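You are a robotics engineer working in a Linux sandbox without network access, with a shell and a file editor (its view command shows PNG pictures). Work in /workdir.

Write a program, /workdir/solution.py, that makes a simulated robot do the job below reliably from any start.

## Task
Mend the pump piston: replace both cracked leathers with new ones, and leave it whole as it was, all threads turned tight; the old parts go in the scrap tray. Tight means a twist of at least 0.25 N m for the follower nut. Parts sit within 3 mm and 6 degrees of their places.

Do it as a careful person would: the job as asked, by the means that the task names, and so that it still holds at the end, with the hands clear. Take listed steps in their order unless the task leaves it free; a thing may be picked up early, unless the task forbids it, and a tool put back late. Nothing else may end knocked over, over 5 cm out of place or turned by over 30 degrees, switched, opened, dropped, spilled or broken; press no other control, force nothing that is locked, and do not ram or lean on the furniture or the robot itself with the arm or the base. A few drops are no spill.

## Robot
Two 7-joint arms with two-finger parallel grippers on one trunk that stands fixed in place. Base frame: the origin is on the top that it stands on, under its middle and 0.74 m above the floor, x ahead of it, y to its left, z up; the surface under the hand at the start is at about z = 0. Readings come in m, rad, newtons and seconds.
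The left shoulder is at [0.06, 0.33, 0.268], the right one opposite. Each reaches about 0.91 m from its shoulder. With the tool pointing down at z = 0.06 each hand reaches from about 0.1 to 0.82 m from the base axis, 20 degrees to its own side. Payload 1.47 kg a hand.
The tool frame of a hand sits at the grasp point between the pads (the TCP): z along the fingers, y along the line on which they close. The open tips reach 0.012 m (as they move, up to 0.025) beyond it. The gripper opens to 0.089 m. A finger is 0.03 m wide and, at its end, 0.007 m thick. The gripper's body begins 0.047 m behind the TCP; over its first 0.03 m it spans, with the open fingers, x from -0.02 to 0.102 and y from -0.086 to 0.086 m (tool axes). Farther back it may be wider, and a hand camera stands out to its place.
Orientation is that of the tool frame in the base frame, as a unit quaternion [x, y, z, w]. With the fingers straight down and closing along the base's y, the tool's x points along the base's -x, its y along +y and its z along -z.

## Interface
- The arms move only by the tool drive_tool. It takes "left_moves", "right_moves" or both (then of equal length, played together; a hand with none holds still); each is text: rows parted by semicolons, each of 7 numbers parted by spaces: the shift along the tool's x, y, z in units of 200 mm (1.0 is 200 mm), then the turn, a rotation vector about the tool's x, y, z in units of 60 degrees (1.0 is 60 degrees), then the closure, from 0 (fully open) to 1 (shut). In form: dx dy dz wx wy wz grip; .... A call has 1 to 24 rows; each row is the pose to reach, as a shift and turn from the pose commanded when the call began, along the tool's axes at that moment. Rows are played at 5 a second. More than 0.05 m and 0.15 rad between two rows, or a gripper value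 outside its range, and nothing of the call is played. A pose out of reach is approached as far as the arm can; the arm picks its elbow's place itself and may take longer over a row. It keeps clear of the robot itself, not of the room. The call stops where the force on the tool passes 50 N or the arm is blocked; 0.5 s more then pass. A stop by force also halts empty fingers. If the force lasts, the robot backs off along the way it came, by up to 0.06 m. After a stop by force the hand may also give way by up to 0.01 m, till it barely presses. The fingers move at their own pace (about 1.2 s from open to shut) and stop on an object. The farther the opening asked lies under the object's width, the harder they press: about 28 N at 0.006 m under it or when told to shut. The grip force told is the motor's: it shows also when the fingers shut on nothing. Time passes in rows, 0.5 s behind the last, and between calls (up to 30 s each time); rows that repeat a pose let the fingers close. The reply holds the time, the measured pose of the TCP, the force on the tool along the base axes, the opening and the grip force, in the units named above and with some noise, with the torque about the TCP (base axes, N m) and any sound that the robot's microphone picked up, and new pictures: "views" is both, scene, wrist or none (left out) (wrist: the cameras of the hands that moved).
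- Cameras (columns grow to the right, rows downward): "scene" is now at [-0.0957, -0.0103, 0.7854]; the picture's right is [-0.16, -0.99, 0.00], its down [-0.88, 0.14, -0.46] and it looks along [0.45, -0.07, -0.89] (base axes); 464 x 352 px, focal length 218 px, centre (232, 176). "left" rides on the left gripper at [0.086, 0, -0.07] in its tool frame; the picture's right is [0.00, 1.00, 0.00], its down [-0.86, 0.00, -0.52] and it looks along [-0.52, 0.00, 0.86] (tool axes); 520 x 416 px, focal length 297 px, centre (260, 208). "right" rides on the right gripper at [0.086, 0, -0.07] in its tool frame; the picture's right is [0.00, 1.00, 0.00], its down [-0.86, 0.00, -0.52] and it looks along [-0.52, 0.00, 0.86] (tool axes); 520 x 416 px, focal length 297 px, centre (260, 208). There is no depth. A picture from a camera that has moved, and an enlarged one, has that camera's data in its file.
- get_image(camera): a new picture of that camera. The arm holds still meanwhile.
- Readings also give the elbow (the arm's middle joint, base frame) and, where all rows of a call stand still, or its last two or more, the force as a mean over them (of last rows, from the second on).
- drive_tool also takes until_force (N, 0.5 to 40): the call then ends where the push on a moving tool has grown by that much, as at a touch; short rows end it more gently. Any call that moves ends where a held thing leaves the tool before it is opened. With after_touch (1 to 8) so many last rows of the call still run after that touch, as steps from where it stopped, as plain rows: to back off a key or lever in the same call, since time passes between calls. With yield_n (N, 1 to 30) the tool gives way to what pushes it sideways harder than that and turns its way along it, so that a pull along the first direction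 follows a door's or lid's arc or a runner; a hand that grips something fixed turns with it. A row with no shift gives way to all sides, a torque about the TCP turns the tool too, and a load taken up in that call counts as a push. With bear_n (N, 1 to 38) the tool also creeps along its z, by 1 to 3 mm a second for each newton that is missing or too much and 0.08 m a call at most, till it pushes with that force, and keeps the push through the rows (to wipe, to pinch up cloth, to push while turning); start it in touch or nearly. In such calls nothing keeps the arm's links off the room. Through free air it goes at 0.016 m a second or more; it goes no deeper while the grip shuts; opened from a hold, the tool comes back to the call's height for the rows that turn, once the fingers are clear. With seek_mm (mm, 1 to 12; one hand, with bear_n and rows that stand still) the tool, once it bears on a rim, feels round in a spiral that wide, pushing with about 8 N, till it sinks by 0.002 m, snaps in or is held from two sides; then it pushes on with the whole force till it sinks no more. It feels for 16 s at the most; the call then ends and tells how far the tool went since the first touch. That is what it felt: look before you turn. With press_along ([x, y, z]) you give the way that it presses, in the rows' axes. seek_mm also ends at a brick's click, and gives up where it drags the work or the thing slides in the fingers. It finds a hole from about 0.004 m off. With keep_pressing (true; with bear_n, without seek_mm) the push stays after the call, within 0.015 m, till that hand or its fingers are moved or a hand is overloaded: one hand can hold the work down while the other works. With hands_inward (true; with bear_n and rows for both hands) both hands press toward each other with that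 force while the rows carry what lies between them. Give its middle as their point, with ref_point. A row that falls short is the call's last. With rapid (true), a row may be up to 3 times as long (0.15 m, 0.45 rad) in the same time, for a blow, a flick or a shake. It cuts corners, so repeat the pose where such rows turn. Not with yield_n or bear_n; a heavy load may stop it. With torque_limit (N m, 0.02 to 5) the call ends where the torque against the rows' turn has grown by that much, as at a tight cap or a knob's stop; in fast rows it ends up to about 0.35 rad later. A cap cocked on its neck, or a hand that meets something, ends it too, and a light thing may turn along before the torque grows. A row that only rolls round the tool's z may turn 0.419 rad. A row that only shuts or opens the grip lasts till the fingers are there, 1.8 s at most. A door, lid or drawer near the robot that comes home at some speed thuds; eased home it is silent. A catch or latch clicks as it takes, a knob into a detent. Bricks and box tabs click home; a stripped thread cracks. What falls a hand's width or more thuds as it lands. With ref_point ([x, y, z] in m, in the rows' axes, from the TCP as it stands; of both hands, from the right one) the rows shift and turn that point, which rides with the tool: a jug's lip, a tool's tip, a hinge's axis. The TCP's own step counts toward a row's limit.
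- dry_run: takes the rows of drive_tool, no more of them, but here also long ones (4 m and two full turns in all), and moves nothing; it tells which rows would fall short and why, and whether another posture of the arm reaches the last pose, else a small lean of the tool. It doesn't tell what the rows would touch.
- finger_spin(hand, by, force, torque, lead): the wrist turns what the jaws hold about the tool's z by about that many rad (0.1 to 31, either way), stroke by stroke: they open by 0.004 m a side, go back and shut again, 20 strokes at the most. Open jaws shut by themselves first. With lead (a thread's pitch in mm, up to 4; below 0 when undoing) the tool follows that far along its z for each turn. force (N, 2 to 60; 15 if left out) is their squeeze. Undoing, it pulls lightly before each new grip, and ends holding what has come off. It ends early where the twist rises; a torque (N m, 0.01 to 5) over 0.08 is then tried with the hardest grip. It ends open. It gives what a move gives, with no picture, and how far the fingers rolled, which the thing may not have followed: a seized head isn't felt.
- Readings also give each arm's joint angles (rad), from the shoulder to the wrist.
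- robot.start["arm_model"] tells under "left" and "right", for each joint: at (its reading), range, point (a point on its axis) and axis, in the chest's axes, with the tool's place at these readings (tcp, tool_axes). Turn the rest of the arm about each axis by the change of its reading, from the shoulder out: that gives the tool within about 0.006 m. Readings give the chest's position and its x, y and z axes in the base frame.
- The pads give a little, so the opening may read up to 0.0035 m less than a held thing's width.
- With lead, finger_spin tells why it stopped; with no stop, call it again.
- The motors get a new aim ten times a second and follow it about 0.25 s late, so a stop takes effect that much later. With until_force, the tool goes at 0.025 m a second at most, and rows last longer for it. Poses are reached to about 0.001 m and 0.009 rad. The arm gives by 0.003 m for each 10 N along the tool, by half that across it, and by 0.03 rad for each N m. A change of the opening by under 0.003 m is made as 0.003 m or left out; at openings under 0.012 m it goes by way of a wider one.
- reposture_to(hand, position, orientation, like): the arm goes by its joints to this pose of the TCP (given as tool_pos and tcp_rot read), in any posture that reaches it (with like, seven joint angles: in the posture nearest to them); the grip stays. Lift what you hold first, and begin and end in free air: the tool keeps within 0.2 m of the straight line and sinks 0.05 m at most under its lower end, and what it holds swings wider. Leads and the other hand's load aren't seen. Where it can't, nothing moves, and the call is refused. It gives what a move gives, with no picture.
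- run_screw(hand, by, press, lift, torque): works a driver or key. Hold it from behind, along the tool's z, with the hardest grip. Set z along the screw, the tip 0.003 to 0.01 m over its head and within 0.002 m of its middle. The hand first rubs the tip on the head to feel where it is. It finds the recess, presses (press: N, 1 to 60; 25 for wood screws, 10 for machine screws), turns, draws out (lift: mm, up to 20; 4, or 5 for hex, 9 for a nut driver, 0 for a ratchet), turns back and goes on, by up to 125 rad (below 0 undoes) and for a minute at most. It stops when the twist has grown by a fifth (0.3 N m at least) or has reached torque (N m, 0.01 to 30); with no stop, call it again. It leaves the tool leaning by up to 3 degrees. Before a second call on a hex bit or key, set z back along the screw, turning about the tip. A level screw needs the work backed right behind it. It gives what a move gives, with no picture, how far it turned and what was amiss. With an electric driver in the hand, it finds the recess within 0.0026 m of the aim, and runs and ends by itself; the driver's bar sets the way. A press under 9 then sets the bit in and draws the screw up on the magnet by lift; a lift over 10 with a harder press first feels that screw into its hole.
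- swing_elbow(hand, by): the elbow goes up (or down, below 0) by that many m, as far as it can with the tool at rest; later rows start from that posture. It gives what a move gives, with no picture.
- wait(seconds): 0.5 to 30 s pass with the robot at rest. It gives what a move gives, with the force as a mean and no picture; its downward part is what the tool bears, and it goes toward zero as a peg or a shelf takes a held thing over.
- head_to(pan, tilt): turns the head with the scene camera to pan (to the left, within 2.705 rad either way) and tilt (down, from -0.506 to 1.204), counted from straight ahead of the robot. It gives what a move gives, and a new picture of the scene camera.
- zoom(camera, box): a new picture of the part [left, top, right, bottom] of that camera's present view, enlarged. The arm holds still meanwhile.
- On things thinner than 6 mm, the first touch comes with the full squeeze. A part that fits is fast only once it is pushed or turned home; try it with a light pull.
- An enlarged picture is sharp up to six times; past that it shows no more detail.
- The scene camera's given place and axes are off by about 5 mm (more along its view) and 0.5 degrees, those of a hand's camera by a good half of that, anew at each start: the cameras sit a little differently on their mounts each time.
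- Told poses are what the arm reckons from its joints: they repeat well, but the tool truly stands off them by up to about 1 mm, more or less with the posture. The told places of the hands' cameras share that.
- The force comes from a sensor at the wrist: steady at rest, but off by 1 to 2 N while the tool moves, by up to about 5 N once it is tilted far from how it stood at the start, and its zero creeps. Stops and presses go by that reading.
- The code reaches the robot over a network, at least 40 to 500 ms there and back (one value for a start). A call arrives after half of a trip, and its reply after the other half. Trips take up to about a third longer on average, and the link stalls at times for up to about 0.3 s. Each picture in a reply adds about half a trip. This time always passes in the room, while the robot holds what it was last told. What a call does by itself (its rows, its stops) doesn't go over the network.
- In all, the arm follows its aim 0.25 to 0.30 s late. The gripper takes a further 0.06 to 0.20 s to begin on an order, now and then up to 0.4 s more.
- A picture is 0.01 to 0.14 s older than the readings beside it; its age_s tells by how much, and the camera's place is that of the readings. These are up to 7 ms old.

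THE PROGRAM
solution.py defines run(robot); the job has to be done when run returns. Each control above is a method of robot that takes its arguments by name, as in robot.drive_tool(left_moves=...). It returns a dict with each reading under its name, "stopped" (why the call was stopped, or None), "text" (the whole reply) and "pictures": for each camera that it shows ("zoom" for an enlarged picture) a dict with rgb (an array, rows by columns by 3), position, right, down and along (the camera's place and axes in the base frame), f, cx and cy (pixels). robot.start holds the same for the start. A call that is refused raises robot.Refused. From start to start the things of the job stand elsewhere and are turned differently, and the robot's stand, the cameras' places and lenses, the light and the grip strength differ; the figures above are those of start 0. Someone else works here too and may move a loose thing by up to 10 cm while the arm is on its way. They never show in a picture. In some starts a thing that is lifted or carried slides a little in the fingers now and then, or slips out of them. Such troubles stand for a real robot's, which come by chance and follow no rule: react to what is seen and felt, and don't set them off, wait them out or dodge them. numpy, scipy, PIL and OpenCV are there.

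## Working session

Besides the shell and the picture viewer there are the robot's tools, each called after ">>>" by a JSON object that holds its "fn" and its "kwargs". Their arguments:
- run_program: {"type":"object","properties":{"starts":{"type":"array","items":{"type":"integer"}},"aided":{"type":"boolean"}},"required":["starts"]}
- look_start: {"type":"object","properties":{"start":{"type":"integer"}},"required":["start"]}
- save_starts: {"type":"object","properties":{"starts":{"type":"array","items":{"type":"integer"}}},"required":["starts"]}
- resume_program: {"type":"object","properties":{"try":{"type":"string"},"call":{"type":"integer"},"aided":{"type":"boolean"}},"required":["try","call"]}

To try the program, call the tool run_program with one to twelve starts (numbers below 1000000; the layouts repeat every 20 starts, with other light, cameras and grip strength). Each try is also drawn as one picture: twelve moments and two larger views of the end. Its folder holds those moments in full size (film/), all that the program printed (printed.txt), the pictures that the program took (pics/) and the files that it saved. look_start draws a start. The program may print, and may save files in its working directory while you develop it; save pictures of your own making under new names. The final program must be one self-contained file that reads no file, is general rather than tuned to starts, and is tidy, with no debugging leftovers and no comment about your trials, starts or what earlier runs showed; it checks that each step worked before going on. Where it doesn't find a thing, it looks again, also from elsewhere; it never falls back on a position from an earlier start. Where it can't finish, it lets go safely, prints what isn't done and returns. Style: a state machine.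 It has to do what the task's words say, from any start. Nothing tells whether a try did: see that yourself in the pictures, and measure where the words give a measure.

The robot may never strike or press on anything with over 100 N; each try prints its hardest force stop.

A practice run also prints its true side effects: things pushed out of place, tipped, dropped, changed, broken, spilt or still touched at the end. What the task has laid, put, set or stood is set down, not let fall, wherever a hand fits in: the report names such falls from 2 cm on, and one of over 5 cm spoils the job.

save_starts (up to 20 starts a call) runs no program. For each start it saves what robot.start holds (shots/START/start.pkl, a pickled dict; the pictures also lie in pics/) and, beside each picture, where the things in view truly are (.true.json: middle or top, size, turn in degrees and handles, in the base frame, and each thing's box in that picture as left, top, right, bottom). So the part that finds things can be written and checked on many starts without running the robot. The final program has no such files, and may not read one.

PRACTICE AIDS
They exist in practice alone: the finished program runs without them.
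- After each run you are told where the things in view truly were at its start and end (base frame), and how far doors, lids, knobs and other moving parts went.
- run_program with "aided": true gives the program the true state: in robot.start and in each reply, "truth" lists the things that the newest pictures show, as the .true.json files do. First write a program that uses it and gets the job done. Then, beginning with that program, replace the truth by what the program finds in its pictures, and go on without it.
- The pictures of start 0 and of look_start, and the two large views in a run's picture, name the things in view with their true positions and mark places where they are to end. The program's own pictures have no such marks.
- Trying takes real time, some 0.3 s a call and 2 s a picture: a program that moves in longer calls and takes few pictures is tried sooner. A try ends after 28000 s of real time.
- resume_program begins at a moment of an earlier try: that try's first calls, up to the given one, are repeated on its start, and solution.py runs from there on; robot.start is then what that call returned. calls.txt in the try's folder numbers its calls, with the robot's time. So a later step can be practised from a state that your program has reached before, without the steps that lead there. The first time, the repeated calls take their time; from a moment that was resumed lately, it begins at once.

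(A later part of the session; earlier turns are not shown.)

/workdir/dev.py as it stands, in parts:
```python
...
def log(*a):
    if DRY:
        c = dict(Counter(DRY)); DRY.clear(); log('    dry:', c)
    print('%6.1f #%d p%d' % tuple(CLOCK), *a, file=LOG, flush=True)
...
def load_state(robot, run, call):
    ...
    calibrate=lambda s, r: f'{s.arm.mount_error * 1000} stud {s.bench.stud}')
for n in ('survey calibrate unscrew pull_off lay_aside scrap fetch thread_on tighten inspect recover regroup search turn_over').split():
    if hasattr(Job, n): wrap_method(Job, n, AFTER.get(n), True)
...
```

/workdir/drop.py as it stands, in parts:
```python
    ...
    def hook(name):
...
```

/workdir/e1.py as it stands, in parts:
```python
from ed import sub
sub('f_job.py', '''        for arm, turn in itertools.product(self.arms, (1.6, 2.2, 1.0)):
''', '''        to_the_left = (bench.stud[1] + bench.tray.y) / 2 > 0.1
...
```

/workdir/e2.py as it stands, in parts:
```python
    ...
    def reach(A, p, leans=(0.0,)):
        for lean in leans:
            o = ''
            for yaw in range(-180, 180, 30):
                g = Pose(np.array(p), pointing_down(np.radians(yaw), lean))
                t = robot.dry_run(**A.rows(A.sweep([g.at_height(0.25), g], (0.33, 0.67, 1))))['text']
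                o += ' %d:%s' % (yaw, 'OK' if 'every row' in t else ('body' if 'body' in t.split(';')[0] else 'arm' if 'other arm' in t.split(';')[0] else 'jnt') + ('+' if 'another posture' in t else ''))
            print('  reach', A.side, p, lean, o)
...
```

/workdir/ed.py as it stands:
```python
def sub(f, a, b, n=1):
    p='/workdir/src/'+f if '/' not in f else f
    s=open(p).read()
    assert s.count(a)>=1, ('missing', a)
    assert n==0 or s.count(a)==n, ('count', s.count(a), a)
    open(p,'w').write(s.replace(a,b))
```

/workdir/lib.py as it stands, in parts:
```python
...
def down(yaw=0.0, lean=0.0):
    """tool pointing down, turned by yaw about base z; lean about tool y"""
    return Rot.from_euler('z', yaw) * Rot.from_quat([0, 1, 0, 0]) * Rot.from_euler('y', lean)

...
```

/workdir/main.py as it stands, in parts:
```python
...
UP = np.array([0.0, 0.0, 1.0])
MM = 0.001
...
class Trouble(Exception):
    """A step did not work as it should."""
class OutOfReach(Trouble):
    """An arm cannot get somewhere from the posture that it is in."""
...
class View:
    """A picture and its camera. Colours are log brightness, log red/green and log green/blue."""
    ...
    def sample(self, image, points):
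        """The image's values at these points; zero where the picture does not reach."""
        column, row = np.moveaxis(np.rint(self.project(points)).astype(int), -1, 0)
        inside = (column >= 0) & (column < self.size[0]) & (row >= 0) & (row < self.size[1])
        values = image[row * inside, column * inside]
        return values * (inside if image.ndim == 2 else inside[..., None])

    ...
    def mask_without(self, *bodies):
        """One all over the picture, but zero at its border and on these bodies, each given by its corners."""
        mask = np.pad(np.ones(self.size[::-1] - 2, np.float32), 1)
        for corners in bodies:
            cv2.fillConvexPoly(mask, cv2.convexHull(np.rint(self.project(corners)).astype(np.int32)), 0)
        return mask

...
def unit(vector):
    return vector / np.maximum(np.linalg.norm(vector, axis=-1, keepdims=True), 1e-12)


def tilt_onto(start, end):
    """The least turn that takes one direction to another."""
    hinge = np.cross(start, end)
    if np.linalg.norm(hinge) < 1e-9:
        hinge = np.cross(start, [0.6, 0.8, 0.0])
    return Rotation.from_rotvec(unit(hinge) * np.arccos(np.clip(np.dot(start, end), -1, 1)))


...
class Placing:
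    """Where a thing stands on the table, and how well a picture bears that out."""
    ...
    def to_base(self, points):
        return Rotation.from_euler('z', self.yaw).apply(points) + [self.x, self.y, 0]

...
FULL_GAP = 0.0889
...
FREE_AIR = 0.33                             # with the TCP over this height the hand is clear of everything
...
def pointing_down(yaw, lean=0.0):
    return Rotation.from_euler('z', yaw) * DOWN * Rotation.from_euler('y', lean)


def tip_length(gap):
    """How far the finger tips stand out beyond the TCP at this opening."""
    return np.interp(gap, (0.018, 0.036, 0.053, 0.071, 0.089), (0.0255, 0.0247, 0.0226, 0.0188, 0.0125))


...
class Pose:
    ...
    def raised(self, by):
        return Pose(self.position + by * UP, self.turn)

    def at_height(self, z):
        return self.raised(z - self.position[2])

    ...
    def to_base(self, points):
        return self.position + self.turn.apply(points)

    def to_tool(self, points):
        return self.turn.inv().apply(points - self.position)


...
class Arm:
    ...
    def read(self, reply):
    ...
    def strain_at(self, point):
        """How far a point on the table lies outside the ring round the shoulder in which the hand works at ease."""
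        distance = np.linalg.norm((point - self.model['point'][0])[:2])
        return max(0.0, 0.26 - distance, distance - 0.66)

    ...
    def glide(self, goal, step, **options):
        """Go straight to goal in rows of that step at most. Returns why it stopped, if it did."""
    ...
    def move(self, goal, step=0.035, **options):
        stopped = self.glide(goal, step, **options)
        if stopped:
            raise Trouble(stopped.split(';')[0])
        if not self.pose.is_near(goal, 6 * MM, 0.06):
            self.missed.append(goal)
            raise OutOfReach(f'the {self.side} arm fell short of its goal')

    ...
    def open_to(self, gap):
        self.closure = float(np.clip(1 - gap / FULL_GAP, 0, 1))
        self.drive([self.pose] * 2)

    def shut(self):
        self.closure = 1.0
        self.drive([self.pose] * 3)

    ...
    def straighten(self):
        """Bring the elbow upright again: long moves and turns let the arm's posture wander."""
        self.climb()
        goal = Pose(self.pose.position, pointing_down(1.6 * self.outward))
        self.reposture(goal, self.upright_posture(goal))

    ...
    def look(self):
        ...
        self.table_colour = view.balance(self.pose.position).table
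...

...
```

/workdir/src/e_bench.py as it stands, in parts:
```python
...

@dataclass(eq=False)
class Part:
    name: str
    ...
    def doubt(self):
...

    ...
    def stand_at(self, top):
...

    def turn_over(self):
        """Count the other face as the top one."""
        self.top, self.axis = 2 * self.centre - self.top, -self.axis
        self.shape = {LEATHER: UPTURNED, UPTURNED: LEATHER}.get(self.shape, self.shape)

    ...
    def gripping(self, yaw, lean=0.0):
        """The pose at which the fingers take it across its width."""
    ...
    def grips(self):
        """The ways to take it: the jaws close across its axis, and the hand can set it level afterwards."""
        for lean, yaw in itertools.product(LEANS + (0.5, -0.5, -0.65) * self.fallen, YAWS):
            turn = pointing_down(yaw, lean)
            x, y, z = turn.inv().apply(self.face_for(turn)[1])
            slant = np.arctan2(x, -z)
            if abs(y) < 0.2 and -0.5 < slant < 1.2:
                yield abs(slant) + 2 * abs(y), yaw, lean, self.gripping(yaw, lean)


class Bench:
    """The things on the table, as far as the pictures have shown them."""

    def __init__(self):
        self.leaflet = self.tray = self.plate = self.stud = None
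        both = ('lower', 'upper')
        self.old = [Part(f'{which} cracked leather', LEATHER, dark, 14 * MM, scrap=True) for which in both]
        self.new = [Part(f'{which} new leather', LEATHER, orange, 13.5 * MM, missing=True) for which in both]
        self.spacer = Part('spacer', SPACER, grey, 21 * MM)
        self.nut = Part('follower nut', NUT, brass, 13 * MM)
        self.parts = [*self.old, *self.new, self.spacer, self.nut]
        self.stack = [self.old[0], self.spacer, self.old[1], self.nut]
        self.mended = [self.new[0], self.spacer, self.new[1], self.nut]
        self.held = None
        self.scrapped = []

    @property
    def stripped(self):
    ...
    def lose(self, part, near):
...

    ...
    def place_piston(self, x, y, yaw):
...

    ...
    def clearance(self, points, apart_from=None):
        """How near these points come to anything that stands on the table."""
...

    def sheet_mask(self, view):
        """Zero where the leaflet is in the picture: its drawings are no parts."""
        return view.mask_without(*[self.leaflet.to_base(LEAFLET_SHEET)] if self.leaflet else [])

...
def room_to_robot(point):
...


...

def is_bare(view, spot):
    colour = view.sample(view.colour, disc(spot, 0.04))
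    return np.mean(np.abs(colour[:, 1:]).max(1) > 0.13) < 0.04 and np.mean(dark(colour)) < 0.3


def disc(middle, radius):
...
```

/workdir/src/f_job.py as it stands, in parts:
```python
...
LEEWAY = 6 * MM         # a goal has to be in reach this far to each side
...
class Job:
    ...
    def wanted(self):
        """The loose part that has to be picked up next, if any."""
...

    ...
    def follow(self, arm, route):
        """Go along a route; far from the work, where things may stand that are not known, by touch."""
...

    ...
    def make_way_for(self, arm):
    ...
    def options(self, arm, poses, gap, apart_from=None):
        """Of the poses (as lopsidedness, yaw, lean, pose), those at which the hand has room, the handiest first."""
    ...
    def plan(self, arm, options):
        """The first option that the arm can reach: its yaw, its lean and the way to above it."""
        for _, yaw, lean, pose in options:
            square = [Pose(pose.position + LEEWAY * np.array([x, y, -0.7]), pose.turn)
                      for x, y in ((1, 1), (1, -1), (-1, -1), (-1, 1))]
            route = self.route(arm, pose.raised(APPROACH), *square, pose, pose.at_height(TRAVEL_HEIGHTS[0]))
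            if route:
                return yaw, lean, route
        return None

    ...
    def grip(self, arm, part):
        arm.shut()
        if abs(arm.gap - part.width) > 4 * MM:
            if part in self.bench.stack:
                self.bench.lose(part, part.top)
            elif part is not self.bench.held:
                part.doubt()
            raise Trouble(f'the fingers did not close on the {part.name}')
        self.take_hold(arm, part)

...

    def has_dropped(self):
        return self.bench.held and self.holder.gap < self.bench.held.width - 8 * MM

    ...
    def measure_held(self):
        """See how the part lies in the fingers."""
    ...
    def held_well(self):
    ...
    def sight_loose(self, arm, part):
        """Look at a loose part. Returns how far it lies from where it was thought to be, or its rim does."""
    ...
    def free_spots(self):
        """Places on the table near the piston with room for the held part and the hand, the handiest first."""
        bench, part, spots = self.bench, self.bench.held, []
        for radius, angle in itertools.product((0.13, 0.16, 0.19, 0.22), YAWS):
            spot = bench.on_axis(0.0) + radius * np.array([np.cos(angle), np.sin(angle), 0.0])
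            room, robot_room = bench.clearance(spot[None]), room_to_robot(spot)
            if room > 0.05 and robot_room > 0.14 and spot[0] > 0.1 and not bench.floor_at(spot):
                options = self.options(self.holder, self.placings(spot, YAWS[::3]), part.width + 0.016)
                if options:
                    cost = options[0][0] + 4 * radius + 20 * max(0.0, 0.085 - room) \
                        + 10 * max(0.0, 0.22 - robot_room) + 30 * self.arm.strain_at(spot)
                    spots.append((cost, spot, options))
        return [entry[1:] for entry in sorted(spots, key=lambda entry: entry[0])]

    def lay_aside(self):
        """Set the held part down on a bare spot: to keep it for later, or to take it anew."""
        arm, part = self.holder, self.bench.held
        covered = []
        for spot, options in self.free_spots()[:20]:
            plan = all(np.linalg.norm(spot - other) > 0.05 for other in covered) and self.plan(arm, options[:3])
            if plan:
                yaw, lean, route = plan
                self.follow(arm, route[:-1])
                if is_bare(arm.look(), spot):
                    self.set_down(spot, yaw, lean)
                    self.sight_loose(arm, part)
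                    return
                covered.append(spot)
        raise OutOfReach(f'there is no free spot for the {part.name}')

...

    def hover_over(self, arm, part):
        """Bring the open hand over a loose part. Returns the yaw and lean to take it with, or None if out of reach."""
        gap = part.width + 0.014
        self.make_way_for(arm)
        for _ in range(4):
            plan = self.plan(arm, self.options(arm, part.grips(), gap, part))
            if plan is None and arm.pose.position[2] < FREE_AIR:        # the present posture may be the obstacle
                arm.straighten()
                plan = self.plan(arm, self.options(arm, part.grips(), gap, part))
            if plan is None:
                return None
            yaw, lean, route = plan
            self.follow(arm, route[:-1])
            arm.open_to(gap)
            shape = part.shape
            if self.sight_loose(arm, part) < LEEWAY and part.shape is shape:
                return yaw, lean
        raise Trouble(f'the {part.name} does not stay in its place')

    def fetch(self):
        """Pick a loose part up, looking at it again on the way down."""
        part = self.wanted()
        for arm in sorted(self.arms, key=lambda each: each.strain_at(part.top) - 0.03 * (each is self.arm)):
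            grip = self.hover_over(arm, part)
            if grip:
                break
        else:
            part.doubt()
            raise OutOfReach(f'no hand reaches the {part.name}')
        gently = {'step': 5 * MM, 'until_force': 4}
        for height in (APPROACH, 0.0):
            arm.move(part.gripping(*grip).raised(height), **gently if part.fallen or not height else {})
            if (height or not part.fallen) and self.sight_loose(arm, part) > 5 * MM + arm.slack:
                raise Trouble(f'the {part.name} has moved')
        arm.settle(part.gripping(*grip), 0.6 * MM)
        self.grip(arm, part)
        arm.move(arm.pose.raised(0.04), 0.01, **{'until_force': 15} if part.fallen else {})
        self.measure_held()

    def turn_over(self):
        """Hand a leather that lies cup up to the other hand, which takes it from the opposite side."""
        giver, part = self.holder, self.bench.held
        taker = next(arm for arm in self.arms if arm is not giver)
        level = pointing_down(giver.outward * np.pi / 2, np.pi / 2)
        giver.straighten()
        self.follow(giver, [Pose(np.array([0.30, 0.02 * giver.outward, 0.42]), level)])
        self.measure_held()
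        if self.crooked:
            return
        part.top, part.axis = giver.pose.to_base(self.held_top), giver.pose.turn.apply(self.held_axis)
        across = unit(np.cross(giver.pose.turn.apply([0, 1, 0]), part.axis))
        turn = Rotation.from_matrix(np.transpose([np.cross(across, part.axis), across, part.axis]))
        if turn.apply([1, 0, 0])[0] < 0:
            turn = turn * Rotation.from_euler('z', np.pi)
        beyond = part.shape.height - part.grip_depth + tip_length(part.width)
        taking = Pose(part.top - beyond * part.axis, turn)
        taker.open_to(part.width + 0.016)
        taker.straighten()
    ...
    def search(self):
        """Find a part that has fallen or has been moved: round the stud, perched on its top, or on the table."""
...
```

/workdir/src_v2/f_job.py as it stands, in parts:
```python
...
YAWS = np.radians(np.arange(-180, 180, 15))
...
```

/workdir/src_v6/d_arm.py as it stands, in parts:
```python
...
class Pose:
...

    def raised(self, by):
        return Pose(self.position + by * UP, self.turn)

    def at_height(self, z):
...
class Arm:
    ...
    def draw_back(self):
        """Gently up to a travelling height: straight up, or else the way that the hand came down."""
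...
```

```bash
cd /workdir && rm -rf src_v7 && cp -r src src_v7 && python3 - <<'E'
from ed import sub
sub('e_bench.py', '''def is_bare(view, spot):
    colour = view.sample(view.colour, disc(spot, 0.04))
''', '''def is_bare(view, spot, held):
    """Whether nothing lies on a spot, as far as the held part, given by its corners, lets it be seen."""
    colour = view.sample(view.colour * view.mask_without(held, *view.fingers)[..., None], disc(spot, 0.04))
''')
sub('f_job.py', '''                if is_bare(arm.look(), spot):
''', '''                if is_bare(arm.look(), spot, self.held_outline()):
''')
sub('f_job.py', '''    def has_dropped(self):
''', '''    def held_outline(self):
        """Points that span the held part, with a little to spare."""
        shape = self.bench.held.shape
        faces = [point for z in (2 * MM, -shape.height - 2 * MM) for point in disc(z * UP, shape.radius + 5 * MM)]
        return self.holder.pose.to_base(self.held_top + tilt_onto(UP, self.held_axis).apply(faces))

    def has_dropped(self):
''')
sub('f_job.py', '''        """Places on the table near the piston with room for the held part and the hand, the handiest first."""
''', '''        """Places near the piston with room for the held part and the hand, best on the side away from the table's edge."""
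''')
sub('f_job.py', '''                    cost = options[0][0] + 4 * radius + 20 * max(0.0, 0.085 - room) \\
''', '''                    cost = options[0][0] + 4 * radius - 0.4 * np.cos(angle) + 20 * max(0.0, 0.085 - room) \\
''')
sub('f_job.py', '''        for arm in sorted(self.arms, key=lambda each: each.strain_at(part.top) - 0.03 * (each is self.arm)):
            grip = self.hover_over(arm, part)
            if grip:
                break
        else:
            part.doubt()
            raise OutOfReach(f'no hand reaches the {part.name}')
''', '''        for arm in self.arms_for(part):
            grip = self.hover_over(arm, part, part.grips, part.width + 0.014)
            if grip:
                break
        else:
            return self.drag
''')
sub('f_job.py', '''        self.grip(arm, part)
        arm.move(arm.pose.raised(0.04), 0.01, **{'until_force': 15} if part.fallen else {})
        self.measure_held()
''', '''        self.grip(arm, part)
        arm.move(arm.pose.raised(0.04), 0.01, **{'until_force': 15} if part.fallen else {})
        self.measure_held()
        return None

    def drag(self):
        """Draw a part that no hand can take into the open with the shut fingers; one on its rim falls over."""
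        bench, part = self.bench, self.wanted()
        way = bench.way_out(part)
        for arm in self.arms_for(part):
            touch = self.hover_over(arm, part, partial(part.touches, way), 0.0)
            if touch:
                break
        else:
            part.doubt()
            raise OutOfReach(f'no hand reaches the {part.name}')
        arm.glide(part.touching(*touch).raised(0.01), 5 * MM, until_force=4) \\
            or arm.glide(part.touching(*touch).raised(-0.01), 1.5 * MM, until_force=2)
        arm.glide(Pose(arm.pose.position + DRAG * way, arm.pose.turn), 4 * MM, until_force=10)
        bench.lose(part, part.centre + DRAG * way)
        raise Trouble(f'the {part.name} could not be taken where it lay and has been drawn aside')
''')
sub('f_job.py', '''    def hover_over(self, arm, part):
        """Bring the open hand over a loose part. Returns the yaw and lean to take it with, or None if out of reach."""
        gap = part.width + 0.014
        self.make_way_for(arm)
        for _ in range(4):
            plan = self.plan(arm, self.options(arm, part.grips(), gap, part))
            if plan is None and arm.pose.position[2] < FREE_AIR:        # the present posture may be the obstacle
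                arm.straighten()
                plan = self.plan(arm, self.options(arm, part.grips(), gap, part))
''', '''    def arms_for(self, part):
        return sorted(self.arms, key=lambda arm: arm.strain_at(part.top) - 0.03 * (arm is self.arm))

    def hover_over(self, arm, part, ways, gap):
        """Bring the hand over a loose part for one of the ways. Returns its yaw and lean, or None if out of reach."""
        self.make_way_for(arm)
        for _ in range(4):
            plan = self.plan(arm, self.options(arm, ways(), gap, part))
            if plan is None and arm.pose.position[2] < FREE_AIR:        # the present posture may be the obstacle
                arm.straighten()
                plan = self.plan(arm, self.options(arm, ways(), gap, part))
''')
sub('e_bench.py', '''                yield abs(slant) + 2 * abs(y), yaw, lean, self.gripping(yaw, lean)
''', '''                yield abs(slant) + 2 * abs(y), yaw, lean, self.gripping(yaw, lean)

    @property
    def is_on_rim(self):
        return abs(self.axis[2]) < 0.6

    def touching(self, yaw, lean):
        """The pose at which the lower corner of the shut fingers is on the top of its rim, or else in its hole."""
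        turn = pointing_down(yaw, lean)
        spot = self.centre + self.shape.radius * UP if self.is_on_rim else self.top
        return Pose(spot - turn.apply([-0.015 * np.sign(lean), 0, tip_length(0.0)]), turn)

    def touches(self, way):
        """The ways to touch it so as to draw it that way; the hand leans ahead like a hook."""
        for lean, yaw in itertools.product((0.5, -0.5, 0.8, -0.8), YAWS[::2]):
            pose = self.touching(yaw, lean)
            ahead = -unit(pose.turn.apply(UP) * [1, 1, 0]) @ way
            if ahead > 0.3 or self.is_on_rim:
                yield 0.2 * (abs(lean) - ahead), yaw, lean, pose
''')
sub('e_bench.py', '''    def sheet_mask(self, view):
''', '''    def way_out(self, part):
        """The way in which a part can be drawn to where it has most room; one on its rim goes along its axis."""
        ways = np.stack([np.cos(YAWS), np.sin(YAWS), 0 * YAWS], -1)
        if part.is_on_rim:
            ways = unit(np.outer((1, -1), part.axis) * [1, 1, 0])

        def room(way):
            places = (part.centre + share * DRAG * way for share in (0.5, 1.0))
            return sum(min(self.clearance(place[None], part), room_to_robot(place) - 0.1) for place in places)

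        return max(ways, key=room)

    def sheet_mask(self, view):
''')
sub('e_bench.py', '''@dataclass(eq=False)
class Part:''', '''DRAG = 0.04         # how far a part is drawn out of a tight spot at a time


@dataclass(eq=False)
class Part:''')
E
sed -i "s/regroup search turn_over/regroup search turn_over drag/" dev.py
cat > x4.py <<'E'
import re
def revive(robot, run):
    job = load_state(robot, '061_start173', 47)
    t = open('/workdir/runs/%s/log.txt' % run).read()
    b = job.bench
    m = re.search(r'survey leaf \((.*?) s.*?tray \((.*?) s.*?plate \((.*?) s.*?new \[array\(\[(.*?)\]\), array\(\[(.*?)\]\)\]', t)
    P = lambda s: Placing(float(s.split()[0]), float(s.split()[1]), np.radians(float(s.split()[2])))
    b.leaflet, b.tray, plate = P(m[1]), P(m[2]), P(m[3])
    for p, s in zip(b.new, (m[4], m[5])): p.stand_at(np.array(s.split(','), float))
    m = re.search(r'calibrate \[([^\]]*)\] stud \[(.*?)\]', t)
    job.arm.mount_error = np.array(m[1].split(), float) / 1000
    b.place_piston(*np.array(m[2].split(), float)[:2], plate.yaw)
    for a in job.arms:
        a.read(robot.start); a.closure = 1 - min(a.gap, FULL_GAP) / FULL_GAP; a.parked = False
        pic = robot.get_image(camera=a.side)['pictures'][a.side]
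        a.lens = View(pic, a.pose.to_tool(np.array(pic['position']))); a.lens.axes = a.pose.turn.inv().apply(a.lens.axes)
        a.overhead = a.pose.at_height(0.25)
    return job
def save_state(job): pass
CASES = {}
def run(robot):
    job = revive(robot, RUN)
    bench, nut = job.bench, job.bench.nut
    bench.lose(nut, job.arm.pose.position)
    def next_state():
        if bench.held: return None if job.held_well() and job.holder is job.arm else job.lay_aside
        return job.search if nut.missing else job.fetch
    job.next_state = next_state
    job.wanted = lambda: nut
    job.finish = lambda: None
    job.survey = job.recover
    global MOST_REPEATS
    MOST_REPEATS = 4
    try: job.run()
    except Exception: log(traceback.format_exc())
    log('END')
E
for s in 100 104 105 109 110 111 112 113; do echo $s $(grep "TROUBLE dropped" runs/064_start$s/log.txt | tail -1 | awk '{print $2}'); done; python3 build.py; python3 lint.py
```

```text
100
104
105
109
110
111
112
113
1490 123 """Places near the piston with room for the held part and the hand, best on the side away from the table's edge."""
1766 lines
```

```bash
cd /workdir && python3 - <<'E'
from ed import sub
sub('f_job.py', '''        """Places near the piston with room for the held part and the hand, best on the side away from the table's edge."""
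''', '''        """Places near the piston with room for the held part and the hand, best away from the table's edge."""
''')
sub('f_job.py', '''            arm.open_to(gap)
            shape = part.shape
''', '''            arm.open_to(part.width + 0.014)
            shape = part.shape
''')
sub('f_job.py', '''        arm.glide(part.touching(*touch).raised(0.01), 5 * MM, until_force=4) \\
            or arm.glide(part.touching(*touch).raised(-0.01), 1.5 * MM, until_force=2)
''', '''        arm.shut()
        arm.move(part.touching(*touch).raised(0.015), 5 * MM, until_force=4)
        arm.glide(arm.pose.raised(-0.03), 1.5 * MM, until_force=2)
''')
E
for s in 100 104 105 109 110 111 112 113; do echo $s $(grep " wait" runs/064_start$s/calls.txt | tail -1); done
sed -i "s/^CASES = {}/import os\nCASES = {}/" x4.py
cat > mkx.sh <<'E'
#!/bin/bash
# mkx.sh RUN file
echo "RUN = '$1'" > /workdir/xr.py; cd /workdir; python3 build.py dev.py xr.py ${2:-x4.py}
E
chmod +x mkx.sh; ./mkx.sh 064_start113
```

```text
100 58 219.9 s wait
104 149 381.1 s wait
105 681 679.1 s wait
109 91 289.9 s wait
110 60 224.2 s wait
111 683 609.0 s wait
112 57 229.9 s wait
113 133 343.3 s wait
```

>>> {"fn": "resume_program", "kwargs": {"try": "064_start113", "call": 133, "aided": true}}

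```text
start 113: the program ran to its end; ended at 582 s after 125 calls; force stops 0; side effects: piston nut was dropped, not set down; picture: runs/066_start113/film.png
truly, at the start (base frame, m): new leather middle [0.194, 0.067, 0.008], turned 133.0 degrees; new leather middle [0.323, 0.074, 0.008], turned 3.0 degrees; follower nut middle [0.23, -0.06, 0.143], turned -90.0 degrees; cracked leather middle [0.23, -0.06, 0.096], turned -90.0 degrees; cracked leather middle [0.23, -0.06, 0.127], turned -90.0 degrees; scrap tray top [0.24, -0.31, 0.004], turned -93.0 degrees; leaflet middle [0.544, -0.174, 0.133], turned -78.0 degrees; scrap tray middle [0.24, -0.31, 0.014], turned -93.0 degrees
truly, at the end (base frame, m): new leather middle [0.192, 0.244, 0.008], turned 124.0 degrees; new leather middle [0.323, 0.074, 0.008], turned 3.0 degrees; follower nut middle [0.364, -0.03, 0.02], turned 102.0 degrees; cracked leather middle [0.23, -0.06, 0.127], turned -90.0 degrees; scrap tray top [0.239, -0.319, 0.004], turned -95.0 degrees; leaflet middle [0.544, -0.174, 0.133], turned -78.0 degrees; scrap tray middle [0.239, -0.319, 0.014], turned -95.0 degrees
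drag: the follower nut could not be taken where it lay and has been drawn aside
drag: the follower nut could not be taken where it lay and has been drawn aside
drag: the follower nut could not be taken where it lay and has been drawn aside
drag: the follower nut could not be taken where it lay and has been drawn aside
```

```bash
cd /workdir && cat > sh.sh <<'E'
#!/bin/bash
d=$(ls -d /workdir/runs/* | tail -${1:-1} | head -1); echo $d
grep -v "tumbled s\|fit s\|reposture\|dry:" $d/log.txt | sed 's/follower nut/nut/g; s/\[ *-\?[0-9]\.[0-9 ] .*\]$//' | cut -c1-150 | tail -${2:-30}
E
chmod +x sh.sh; ./sh.sh; ./mkx.sh 064_start112
```

```text
/workdir/runs/066_start113
 420.1 #92 p8    plan None
 431.9 #97 p8    plan None
 431.9 #97 p8 STATE drag nut 
 439.3 #103 p8    plan right yaw -120 lean 0.5 via [[0.25, -0.32, 0.55], [0.366, -0.029, 0.22], [0.366, -0.029, 0.141]]
 445.4 #107 p10    find_tumbled True at [ 0.3656 -0.0296  0.0205] [ 0.3647 -0.0322  0.0207] axis [-0.98 -0.2   0.08] 
 460.3 #111 p10     drive_tool stopped in row 14 (right hand): TOUCH
 463.1 #112 p10   TROUBLE the nut could not be taken where it lay and has been drawn aside ['drag']
 463.1 #112 p10 STATE recover nut 
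 473.0 #115 p10 STATE search nut 
 479.5 #121 p12    find_tumbled True at [ 0.3664 -0.031   0.014 ] [ 0.3658 -0.0296  0.0205] axis [0.98 0.2  0.04] 
 479.5 #121 p12 STATE fetch nut 
 479.5 #121 p12    plan None
 491.0 #126 p12    plan None
 491.0 #126 p12 STATE drag nut 
 498.4 #132 p12    plan right yaw -120 lean 0.5 via [[0.25, -0.32, 0.55], [0.366, -0.029, 0.22], [0.366, -0.029, 0.141]]
 504.4 #136 p14    find_tumbled True at [ 0.3658 -0.0296  0.0205] [ 0.3646 -0.0324  0.0206] axis [-0.98 -0.2   0.07] 
 519.4 #140 p14     drive_tool stopped in row 14 (right hand): TOUCH
 522.4 #141 p14   TROUBLE the nut could not be taken where it lay and has been drawn aside ['drag']
 522.4 #141 p14 STATE recover nut 
 532.2 #144 p14 STATE search nut 
 538.7 #150 p16    find_tumbled True at [ 0.3664 -0.0309  0.014 ] [ 0.3655 -0.0296  0.0204] axis [0.98 0.21 0.05] 
 538.7 #150 p16 STATE fetch nut 
 538.7 #150 p16    plan None
 550.3 #155 p16    plan None
 550.3 #155 p16 STATE drag nut 
 557.7 #161 p16    plan right yaw -120 lean 0.5 via [[0.25, -0.32, 0.549], [0.366, -0.029, 0.22], [0.366, -0.029, 0.141]]
 563.9 #165 p18    find_tumbled True at [ 0.3655 -0.0296  0.0204] [ 0.3646 -0.0308  0.0206] axis [-0.98 -0.21  0.07] 
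 578.9 #169 p18     drive_tool stopped in row 13 (right hand): TOUCH
 581.9 #170 p18   TROUBLE the nut could not be taken where it lay and has been drawn aside ['drag']
 581.9 #170 p18 END
```

>>> {"fn": "resume_program", "kwargs": {"try": "064_start112", "call": 57, "aided": true}}

```text
start 112: the program ran to its end; ended at 1792 s after 3377 calls; force stops 0; side effects: none; picture: runs/067_start112/film.png
truly, at the start (base frame, m): spacer ring middle [0.23, -0.06, 0.117], turned -90.0 degrees; new leather middle [0.341, -0.115, 0.008], turned -136.0 degrees; new leather middle [0.186, 0.091, 0.008], turned -129.0 degrees; follower nut middle [0.23, -0.06, 0.143], turned -90.0 degrees; cracked leather middle [0.23, -0.06, 0.096], turned -90.0 degrees; cracked leather middle [0.23, -0.06, 0.127], turned -90.0 degrees; scrap tray top [0.24, -0.31, 0.004], turned -93.0 degrees; leaflet middle [0.531, -0.015, 0.133], turned -92.0 degrees; scrap tray middle [0.24, -0.31, 0.014], turned -93.0 degrees
truly, at the end (base frame, m): spacer ring middle [0.23, -0.06, 0.118], turned -90.0 degrees; new leather middle [0.341, -0.115, 0.008], turned -136.0 degrees; new leather middle [0.186, 0.091, 0.008], turned -129.0 degrees; follower nut middle [0.118, -0.263, 0.008], turned -132.0 degrees; cracked leather middle [0.23, -0.06, 0.096], turned -90.0 degrees; cracked leather middle [0.23, -0.06, 0.127], turned -90.0 degrees; scrap tray top [0.24, -0.31, 0.004], turned -93.0 degrees
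drag: stopped in row 3 (right hand): the arm was blocked (arm near the robot's body)
drag: no hand reaches the follower nut
drag: stopped in row 3 (right hand): the arm was blocked (arm near the robot's body)
drag: no hand reaches the follower nut
search: the follower nut is not found
search: the follower nut is not found
search: the follower nut is not found
search: the follower nut is not found
```

```bash
cd /workdir && ./sh.sh 1 34; cp final_a.py solution.py
```

```text
/workdir/runs/067_start112
 884.0 #1663 p12    find_tumbled True at [ 0.1259 -0.2587  0.014 ] [ 0.1267 -0.2597  0.008 ] axis [0. 0. 1.] 
 884.0 #1663 p12 STATE fetch nut
 889.9 #1840 p12    plan left yaw -135 lean -0.35 via [[0.25, 0.319, 0.549], [0.13, -0.256, 0.22], [0.13, -0.256, 0.101]]
 956.2 #1845 p14    find_tumbled True at [ 0.1267 -0.2597  0.008 ] [ 0.117  -0.2666  0.008 ] axis [0. 0. 1.] 
 956.2 #2097 p14    plan None
1050.5 #2353 p14    plan None
1145.9 #2610 p14    plan None
1145.9 #2610 p14 STATE drag nut 
1237.7 #2641 p14    plan None
1254.0 #2655 p14    plan right yaw -120 lean -0.8 via [[0.25, -0.32, 0.549], [0.121, -0.26, 0.22], [0.121, -0.26, 0.115]]
1266.8 #2659 p14     drive_tool stops so far: 2 | stopped in row 3 (right hand): the arm was blocked (arm near the robot's body)
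1266.8 #2659 p14   TROUBLE stopped in row 3 (right hand): the arm was blocked (arm near the robot's body) ['drag', 'move']
1266.8 #2659 p14 STATE recover nut 
1269.0 #2660 p14 STATE fetch nut 
1280.8 #2930 p14    plan None
1377.0 #3187 p14    plan None
1377.0 #3187 p14 STATE drag nut 
1468.7 #3218 p14    plan None
1485.0 #3245 p14    plan None
1485.0 #3245 p14   TROUBLE no hand reaches the nut ['drag']
1485.0 #3245 p14 STATE regroup nut 
1485.0 #3245 p14 STATE recover nut 
1496.0 #3248 p14 STATE search nut 
1539.3 #3284 p25   TROUBLE the nut is not found ['search']
1539.3 #3284 p25 STATE recover nut 
1541.2 #3285 p25 STATE search nut 
1639.4 #3332 p37   TROUBLE the nut is not found ['search']
1639.4 #3332 p37 STATE recover nut 
1641.2 #3333 p37 STATE search nut 
1691.2 #3372 p48   TROUBLE the nut is not found ['search']
1691.2 #3372 p48 STATE recover nut 
1693.0 #3373 p48 STATE search nut 
1791.3 #3420 p60   TROUBLE the nut is not found ['search']
1791.3 #3420 p60 END
```

```bash
cd /workdir && python3 - <<'E'
from ed import sub
import re
s=open('src/e_bench.py').read()
a=s.index('    def touching(self, yaw, lean):'); b=s.index('class Bench:')
s=s[:a]+'''    def hooking(self, way, yaw, lean):
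        """The pose at which the lower corner of the shut fingers is in its hole, or behind it if it is on its rim."""
        turn, spot = pointing_down(yaw, lean), self.top - 6 * MM * UP
        if self.is_on_rim:
            behind = self.shape.height / 2 + self.shape.radius * abs(self.axis[2]) + 8 * MM
            spot = self.centre + 0.65 * self.shape.radius * UP - behind * way
        return Pose(spot - turn.apply([-0.015 * np.sign(lean), 0, tip_length(0.0)]), turn)

    def hooks(self, way):
        """The ways to get hold of it so as to draw it that way, best with the hand leaning ahead."""
        for lean, yaw in itertools.product((0.5, -0.5, 0.8, -0.8), YAWS):
            pose = self.hooking(way, yaw, lean)
            ahead = -unit(pose.turn.apply(UP) * [1, 1, 0]) @ way
            if ahead > -0.3:
                yield 0.2 * (abs(lean) - ahead), yaw, lean, pose


'''+s[b:]
open('src/e_bench.py','w').write(s)
s=open('src/f_job.py').read()
a=s.index('    def drag(self):'); b=s.index('    def turn_over(self):')
s=s[:a]+'''    def drag(self):
        """Draw a part that no hand can take into the open with the shut fingers; one on its rim falls over."""
        bench, part = self.bench, self.wanted()
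        way = bench.way_out(part)

        def ends(arm):
            starts = self.options(arm, part.hooks(way), 0.0, part)
            return self.options(arm, ((*rest, pose.shifted(DRAG * way)) for *rest, pose in starts), 0.0, part)

        arm, yaw, lean = self.hover_over(part, ends)
        if arm is None:
            part.doubt()
            raise OutOfReach(f'no hand reaches the {part.name}')
        over = part.hooking(way, yaw, lean).raised(0.02)
        arm.shut()
        arm.move(over.shifted(DRAG * way), 5 * MM, until_force=4)
        arm.glide(over, 5 * MM, until_force=4)
        arm.glide(arm.pose.raised(-0.02), 2 * MM, until_force=2)
        arm.glide(arm.pose.shifted(DRAG * way), 4 * MM, until_force=10)
        arm.draw_back()
        bench.lose(part, part.centre + DRAG * way)
        raise Trouble(f'the {part.name} could not be taken where it lay')

'''+s[b:]
a=s.index('    def arms_for(self, part):'); b=s.index("        gently = {'step'")
s=s[:a]+'''    def hover_over(self, part, options_for):
        """Bring an open hand over a loose part. Returns the arm, yaw and lean of the option that is in reach, if any."""
        for arm in sorted(self.arms, key=lambda each: each.strain_at(part.top) - 0.03 * (each is self.arm)):
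            self.make_way_for(arm)
            for _ in range(4):
                plan = self.plan(arm, options_for(arm))
                if plan is None and arm.pose.position[2] < FREE_AIR:        # the present posture may be the obstacle
                    arm.straighten()
                    plan = self.plan(arm, options_for(arm))
                if plan is None:
                    break
                yaw, lean, route = plan
                self.follow(arm, route[:-1])
                arm.open_to(part.width + 0.014)
                shape = part.shape
                if self.sight_loose(arm, part) < LEEWAY and part.shape is shape:
                    return arm, yaw, lean
            else:
                raise Trouble(f'the {part.name} does not stay in its place')
        return None, None, None

    def fetch(self):
        """Pick a loose part up, looking at it again on the way down."""
        part = self.wanted()
        arm, *grip = self.hover_over(part, lambda arm: self.options(arm, part.grips(), part.width + 0.014, part))
        if arm is None:
            return self.drag
'''+s[b:]
open('src/f_job.py','w').write(s)
sub('d_arm.py','''    def raised(self, by):
        return Pose(self.position + by * UP, self.turn)
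''','''    def shifted(self, by):
        return Pose(self.position + by, self.turn)

    def raised(self, by):
        return self.shifted(by * UP)
''')
sub('f_job.py','''            square = [Pose(pose.position + LEEWAY * np.array([x, y, -0.7]), pose.turn)
                      for x, y in ((1, 1), (1, -1), (-1, -1), (-1, 1))]
''','''            square = [pose.shifted(LEEWAY * np.array([x, y, -0.7])) for x, y in ((1, 1), (1, -1), (-1, -1), (-1, 1))]
''')
E
python3 build.py; python3 lint.py; ./mkx.sh 064_start113
```

```text
1556 121 """Bring an open hand over a loose part. Returns the arm, yaw and lean of the option that is in reach, if any."""
1773 lines
```

>>> {"fn": "resume_program", "kwargs": {"try": "064_start113", "call": 133, "aided": true}}

```text
start 113: the program ran to its end; ended at 452 s after 64 calls; force stops 0; side effects: piston nut is still touched; piston nut was dropped, not set down; picture: runs/068_start113/film.png
truly, at the start (base frame, m): new leather middle [0.194, 0.067, 0.008], turned 133.0 degrees; new leather middle [0.323, 0.074, 0.008], turned 3.0 degrees; follower nut middle [0.23, -0.06, 0.143], turned -90.0 degrees; cracked leather middle [0.23, -0.06, 0.096], turned -90.0 degrees; cracked leather middle [0.23, -0.06, 0.127], turned -90.0 degrees; scrap tray top [0.24, -0.31, 0.004], turned -93.0 degrees; leaflet middle [0.544, -0.174, 0.133], turned -78.0 degrees; scrap tray middle [0.24, -0.31, 0.014], turned -93.0 degrees
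truly, at the end (base frame, m): new leather middle [0.192, 0.244, 0.008], turned 124.0 degrees; new leather middle [0.323, 0.074, 0.008], turned 3.0 degrees; follower nut middle [0.338, -0.036, 0.049], turned 176.0 degrees; cracked leather middle [0.23, -0.06, 0.127], turned -90.0 degrees; scrap tray top [0.239, -0.319, 0.004], turned -95.0 degrees; leaflet middle [0.544, -0.174, 0.133], turned -78.0 degrees; scrap tray middle [0.239, -0.319, 0.014], turned -95.0 degrees
drag: the follower nut could not be taken where it lay
```

```bash
cd /workdir && ./sh.sh 1 18; ./mkx.sh 064_start112
```

```text
/workdir/runs/068_start113
 352.8 #57 p2    find_tumbled False at [ 0.2305 -0.0607  0.147 ] 
 361.5 #63 p4    find_tumbled True at [ 0.3675 -0.0252  0.014 ] [ 0.3645 -0.026   0.0208] axis [-0.98 -0.21  0.  ] 
 361.5 #63 p4 STATE fetch nut 
 361.5 #63 p4    plan None
 373.0 #68 p4    plan None
 373.0 #68 p4 STATE drag nut 
 380.5 #74 p4    plan right yaw -105 lean 0.5 via [[0.25, -0.32, 0.549], [0.341, -0.03, 0.22], [0.341, -0.03, 0.134]]
 386.4 #78 p6    find_tumbled True at [ 0.3645 -0.026   0.0208] [ 0.3647 -0.0286  0.0209] axis [-0.98 -0.21  0.01] 
 414.3 #86 p6   TROUBLE the nut could not be taken where it lay ['drag']
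 414.3 #86 p6 STATE recover nut 
 416.3 #87 p6 STATE search nut 
 422.4 #93 p8    find_tumbled True at [ 0.3381 -0.0353  0.014 ] [ 0.3382 -0.036   0.008 ] axis [0. 0. 1.] 
 422.4 #93 p8 STATE fetch nut 
 422.4 #94 p8    plan right yaw -135 lean 0.0 via [[0.326, -0.037, 0.359], [0.338, -0.036, 0.22], [0.338, -0.036, 0.097]]
 429.9 #98 p10    find_tumbled True at [ 0.3382 -0.036   0.008 ] [ 0.3377 -0.0366  0.008 ] axis [0. 0. 1.] 
 438.7 #102 p12    find_tumbled True at [ 0.3377 -0.0366  0.008 ] [ 0.3376 -0.0369  0.008 ] axis [0. 0. 1.] 
 451.8 #109 p13    measure_held [-0.0621  0.9134 10.4462] tilt -0.3 base [ 0.3382 -0.0378  0.0568] gap 0.0412 F 
 451.8 #109 p13 END
```

>>> {"fn": "resume_program", "kwargs": {"try": "064_start112", "call": 57, "aided": true}}

```text
start 112: the program ran to its end; ended at 1310 s after 2132 calls; force stops 0; side effects: none; picture: runs/069_start112/film.png
truly, at the start (base frame, m): spacer ring middle [0.23, -0.06, 0.117], turned -90.0 degrees; new leather middle [0.341, -0.115, 0.008], turned -136.0 degrees; new leather middle [0.186, 0.091, 0.008], turned -129.0 degrees; follower nut middle [0.23, -0.06, 0.143], turned -90.0 degrees; cracked leather middle [0.23, -0.06, 0.096], turned -90.0 degrees; cracked leather middle [0.23, -0.06, 0.127], turned -90.0 degrees; scrap tray top [0.24, -0.31, 0.004], turned -93.0 degrees; leaflet middle [0.531, -0.015, 0.133], turned -92.0 degrees; scrap tray middle [0.24, -0.31, 0.014], turned -93.0 degrees
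truly, at the end (base frame, m): spacer ring middle [0.23, -0.06, 0.118], turned -90.0 degrees; new leather middle [0.341, -0.115, 0.008], turned -136.0 degrees; new leather middle [0.186, 0.091, 0.008], turned -129.0 degrees; follower nut middle [0.118, -0.263, 0.008], turned -132.0 degrees; cracked leather middle [0.23, -0.06, 0.096], turned -90.0 degrees; cracked leather middle [0.23, -0.06, 0.127], turned -90.0 degrees; scrap tray top [0.24, -0.31, 0.004], turned -93.0 degrees
drag: the follower nut is not where it was
drag: the follower nut is not where it was
search: the follower nut is not found
search: the follower nut is not found
search: the follower nut is not found
search: the follower nut is not found
```

```bash
cd /workdir && ./sh.sh 1 30; cp final_a.py solution.py
```

```text
/workdir/runs/069_start112
 423.4 #758 p8    plan None
 519.5 #1015 p8    plan None
 519.5 #1015 p8 STATE drag nut 
 611.8 #1021 p8    plan left yaw -135 lean -0.5 via [[0.25, 0.32, 0.55], [0.144, -0.239, 0.22], [0.144, -0.239, 0.11]]
 619.8 #1025 p9   TROUBLE the nut is not where it was ['drag', 'hover_over', 'sight_loose']
 619.8 #1025 p9 STATE recover nut 
 621.7 #1026 p9 STATE search nut 
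 649.2 #1042 p13    find_tumbled True at [ 0.1259 -0.2587  0.014 ] [ 0.1267 -0.2597  0.008 ] axis [0. 0. 1.] 
 649.2 #1042 p13 STATE fetch nut
 655.2 #1219 p13    plan left yaw -135 lean -0.35 via [[0.25, 0.32, 0.549], [0.13, -0.256, 0.22], [0.13, -0.256, 0.101]]
 722.2 #1224 p15    find_tumbled True at [ 0.1267 -0.2597  0.008 ] [ 0.1166 -0.2665  0.008 ] axis [0. 0. 1.] 
 722.2 #1476 p15    plan None
 816.4 #1732 p15    plan None
 912.2 #1989 p15    plan None
 912.2 #1989 p15 STATE drag nut 
1004.2 #1995 p15    plan left yaw -135 lean -0.5 via [[0.251, 0.32, 0.55], [0.144, -0.239, 0.22], [0.144, -0.239, 0.11]]
1012.2 #1999 p16   TROUBLE the nut is not where it was ['drag', 'hover_over', 'sight_loose']
1012.2 #1999 p16 STATE recover nut 
1014.2 #2000 p16 STATE search nut 
1072.2 #2042 p27   TROUBLE the nut is not found ['search']
1072.2 #2042 p27 STATE recover nut 
1074.1 #2043 p27 STATE search nut 
1123.6 #2081 p38   TROUBLE the nut is not found ['search']
1123.6 #2081 p38 STATE recover nut 
1125.5 #2082 p38 STATE search nut 
1206.6 #2127 p50   TROUBLE the nut is not found ['search']
1206.6 #2127 p50 STATE recover nut 
1208.5 #2128 p50 STATE search nut 
1309.5 #2175 p62   TROUBLE the nut is not found ['search']
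1309.5 #2175 p62 END
```

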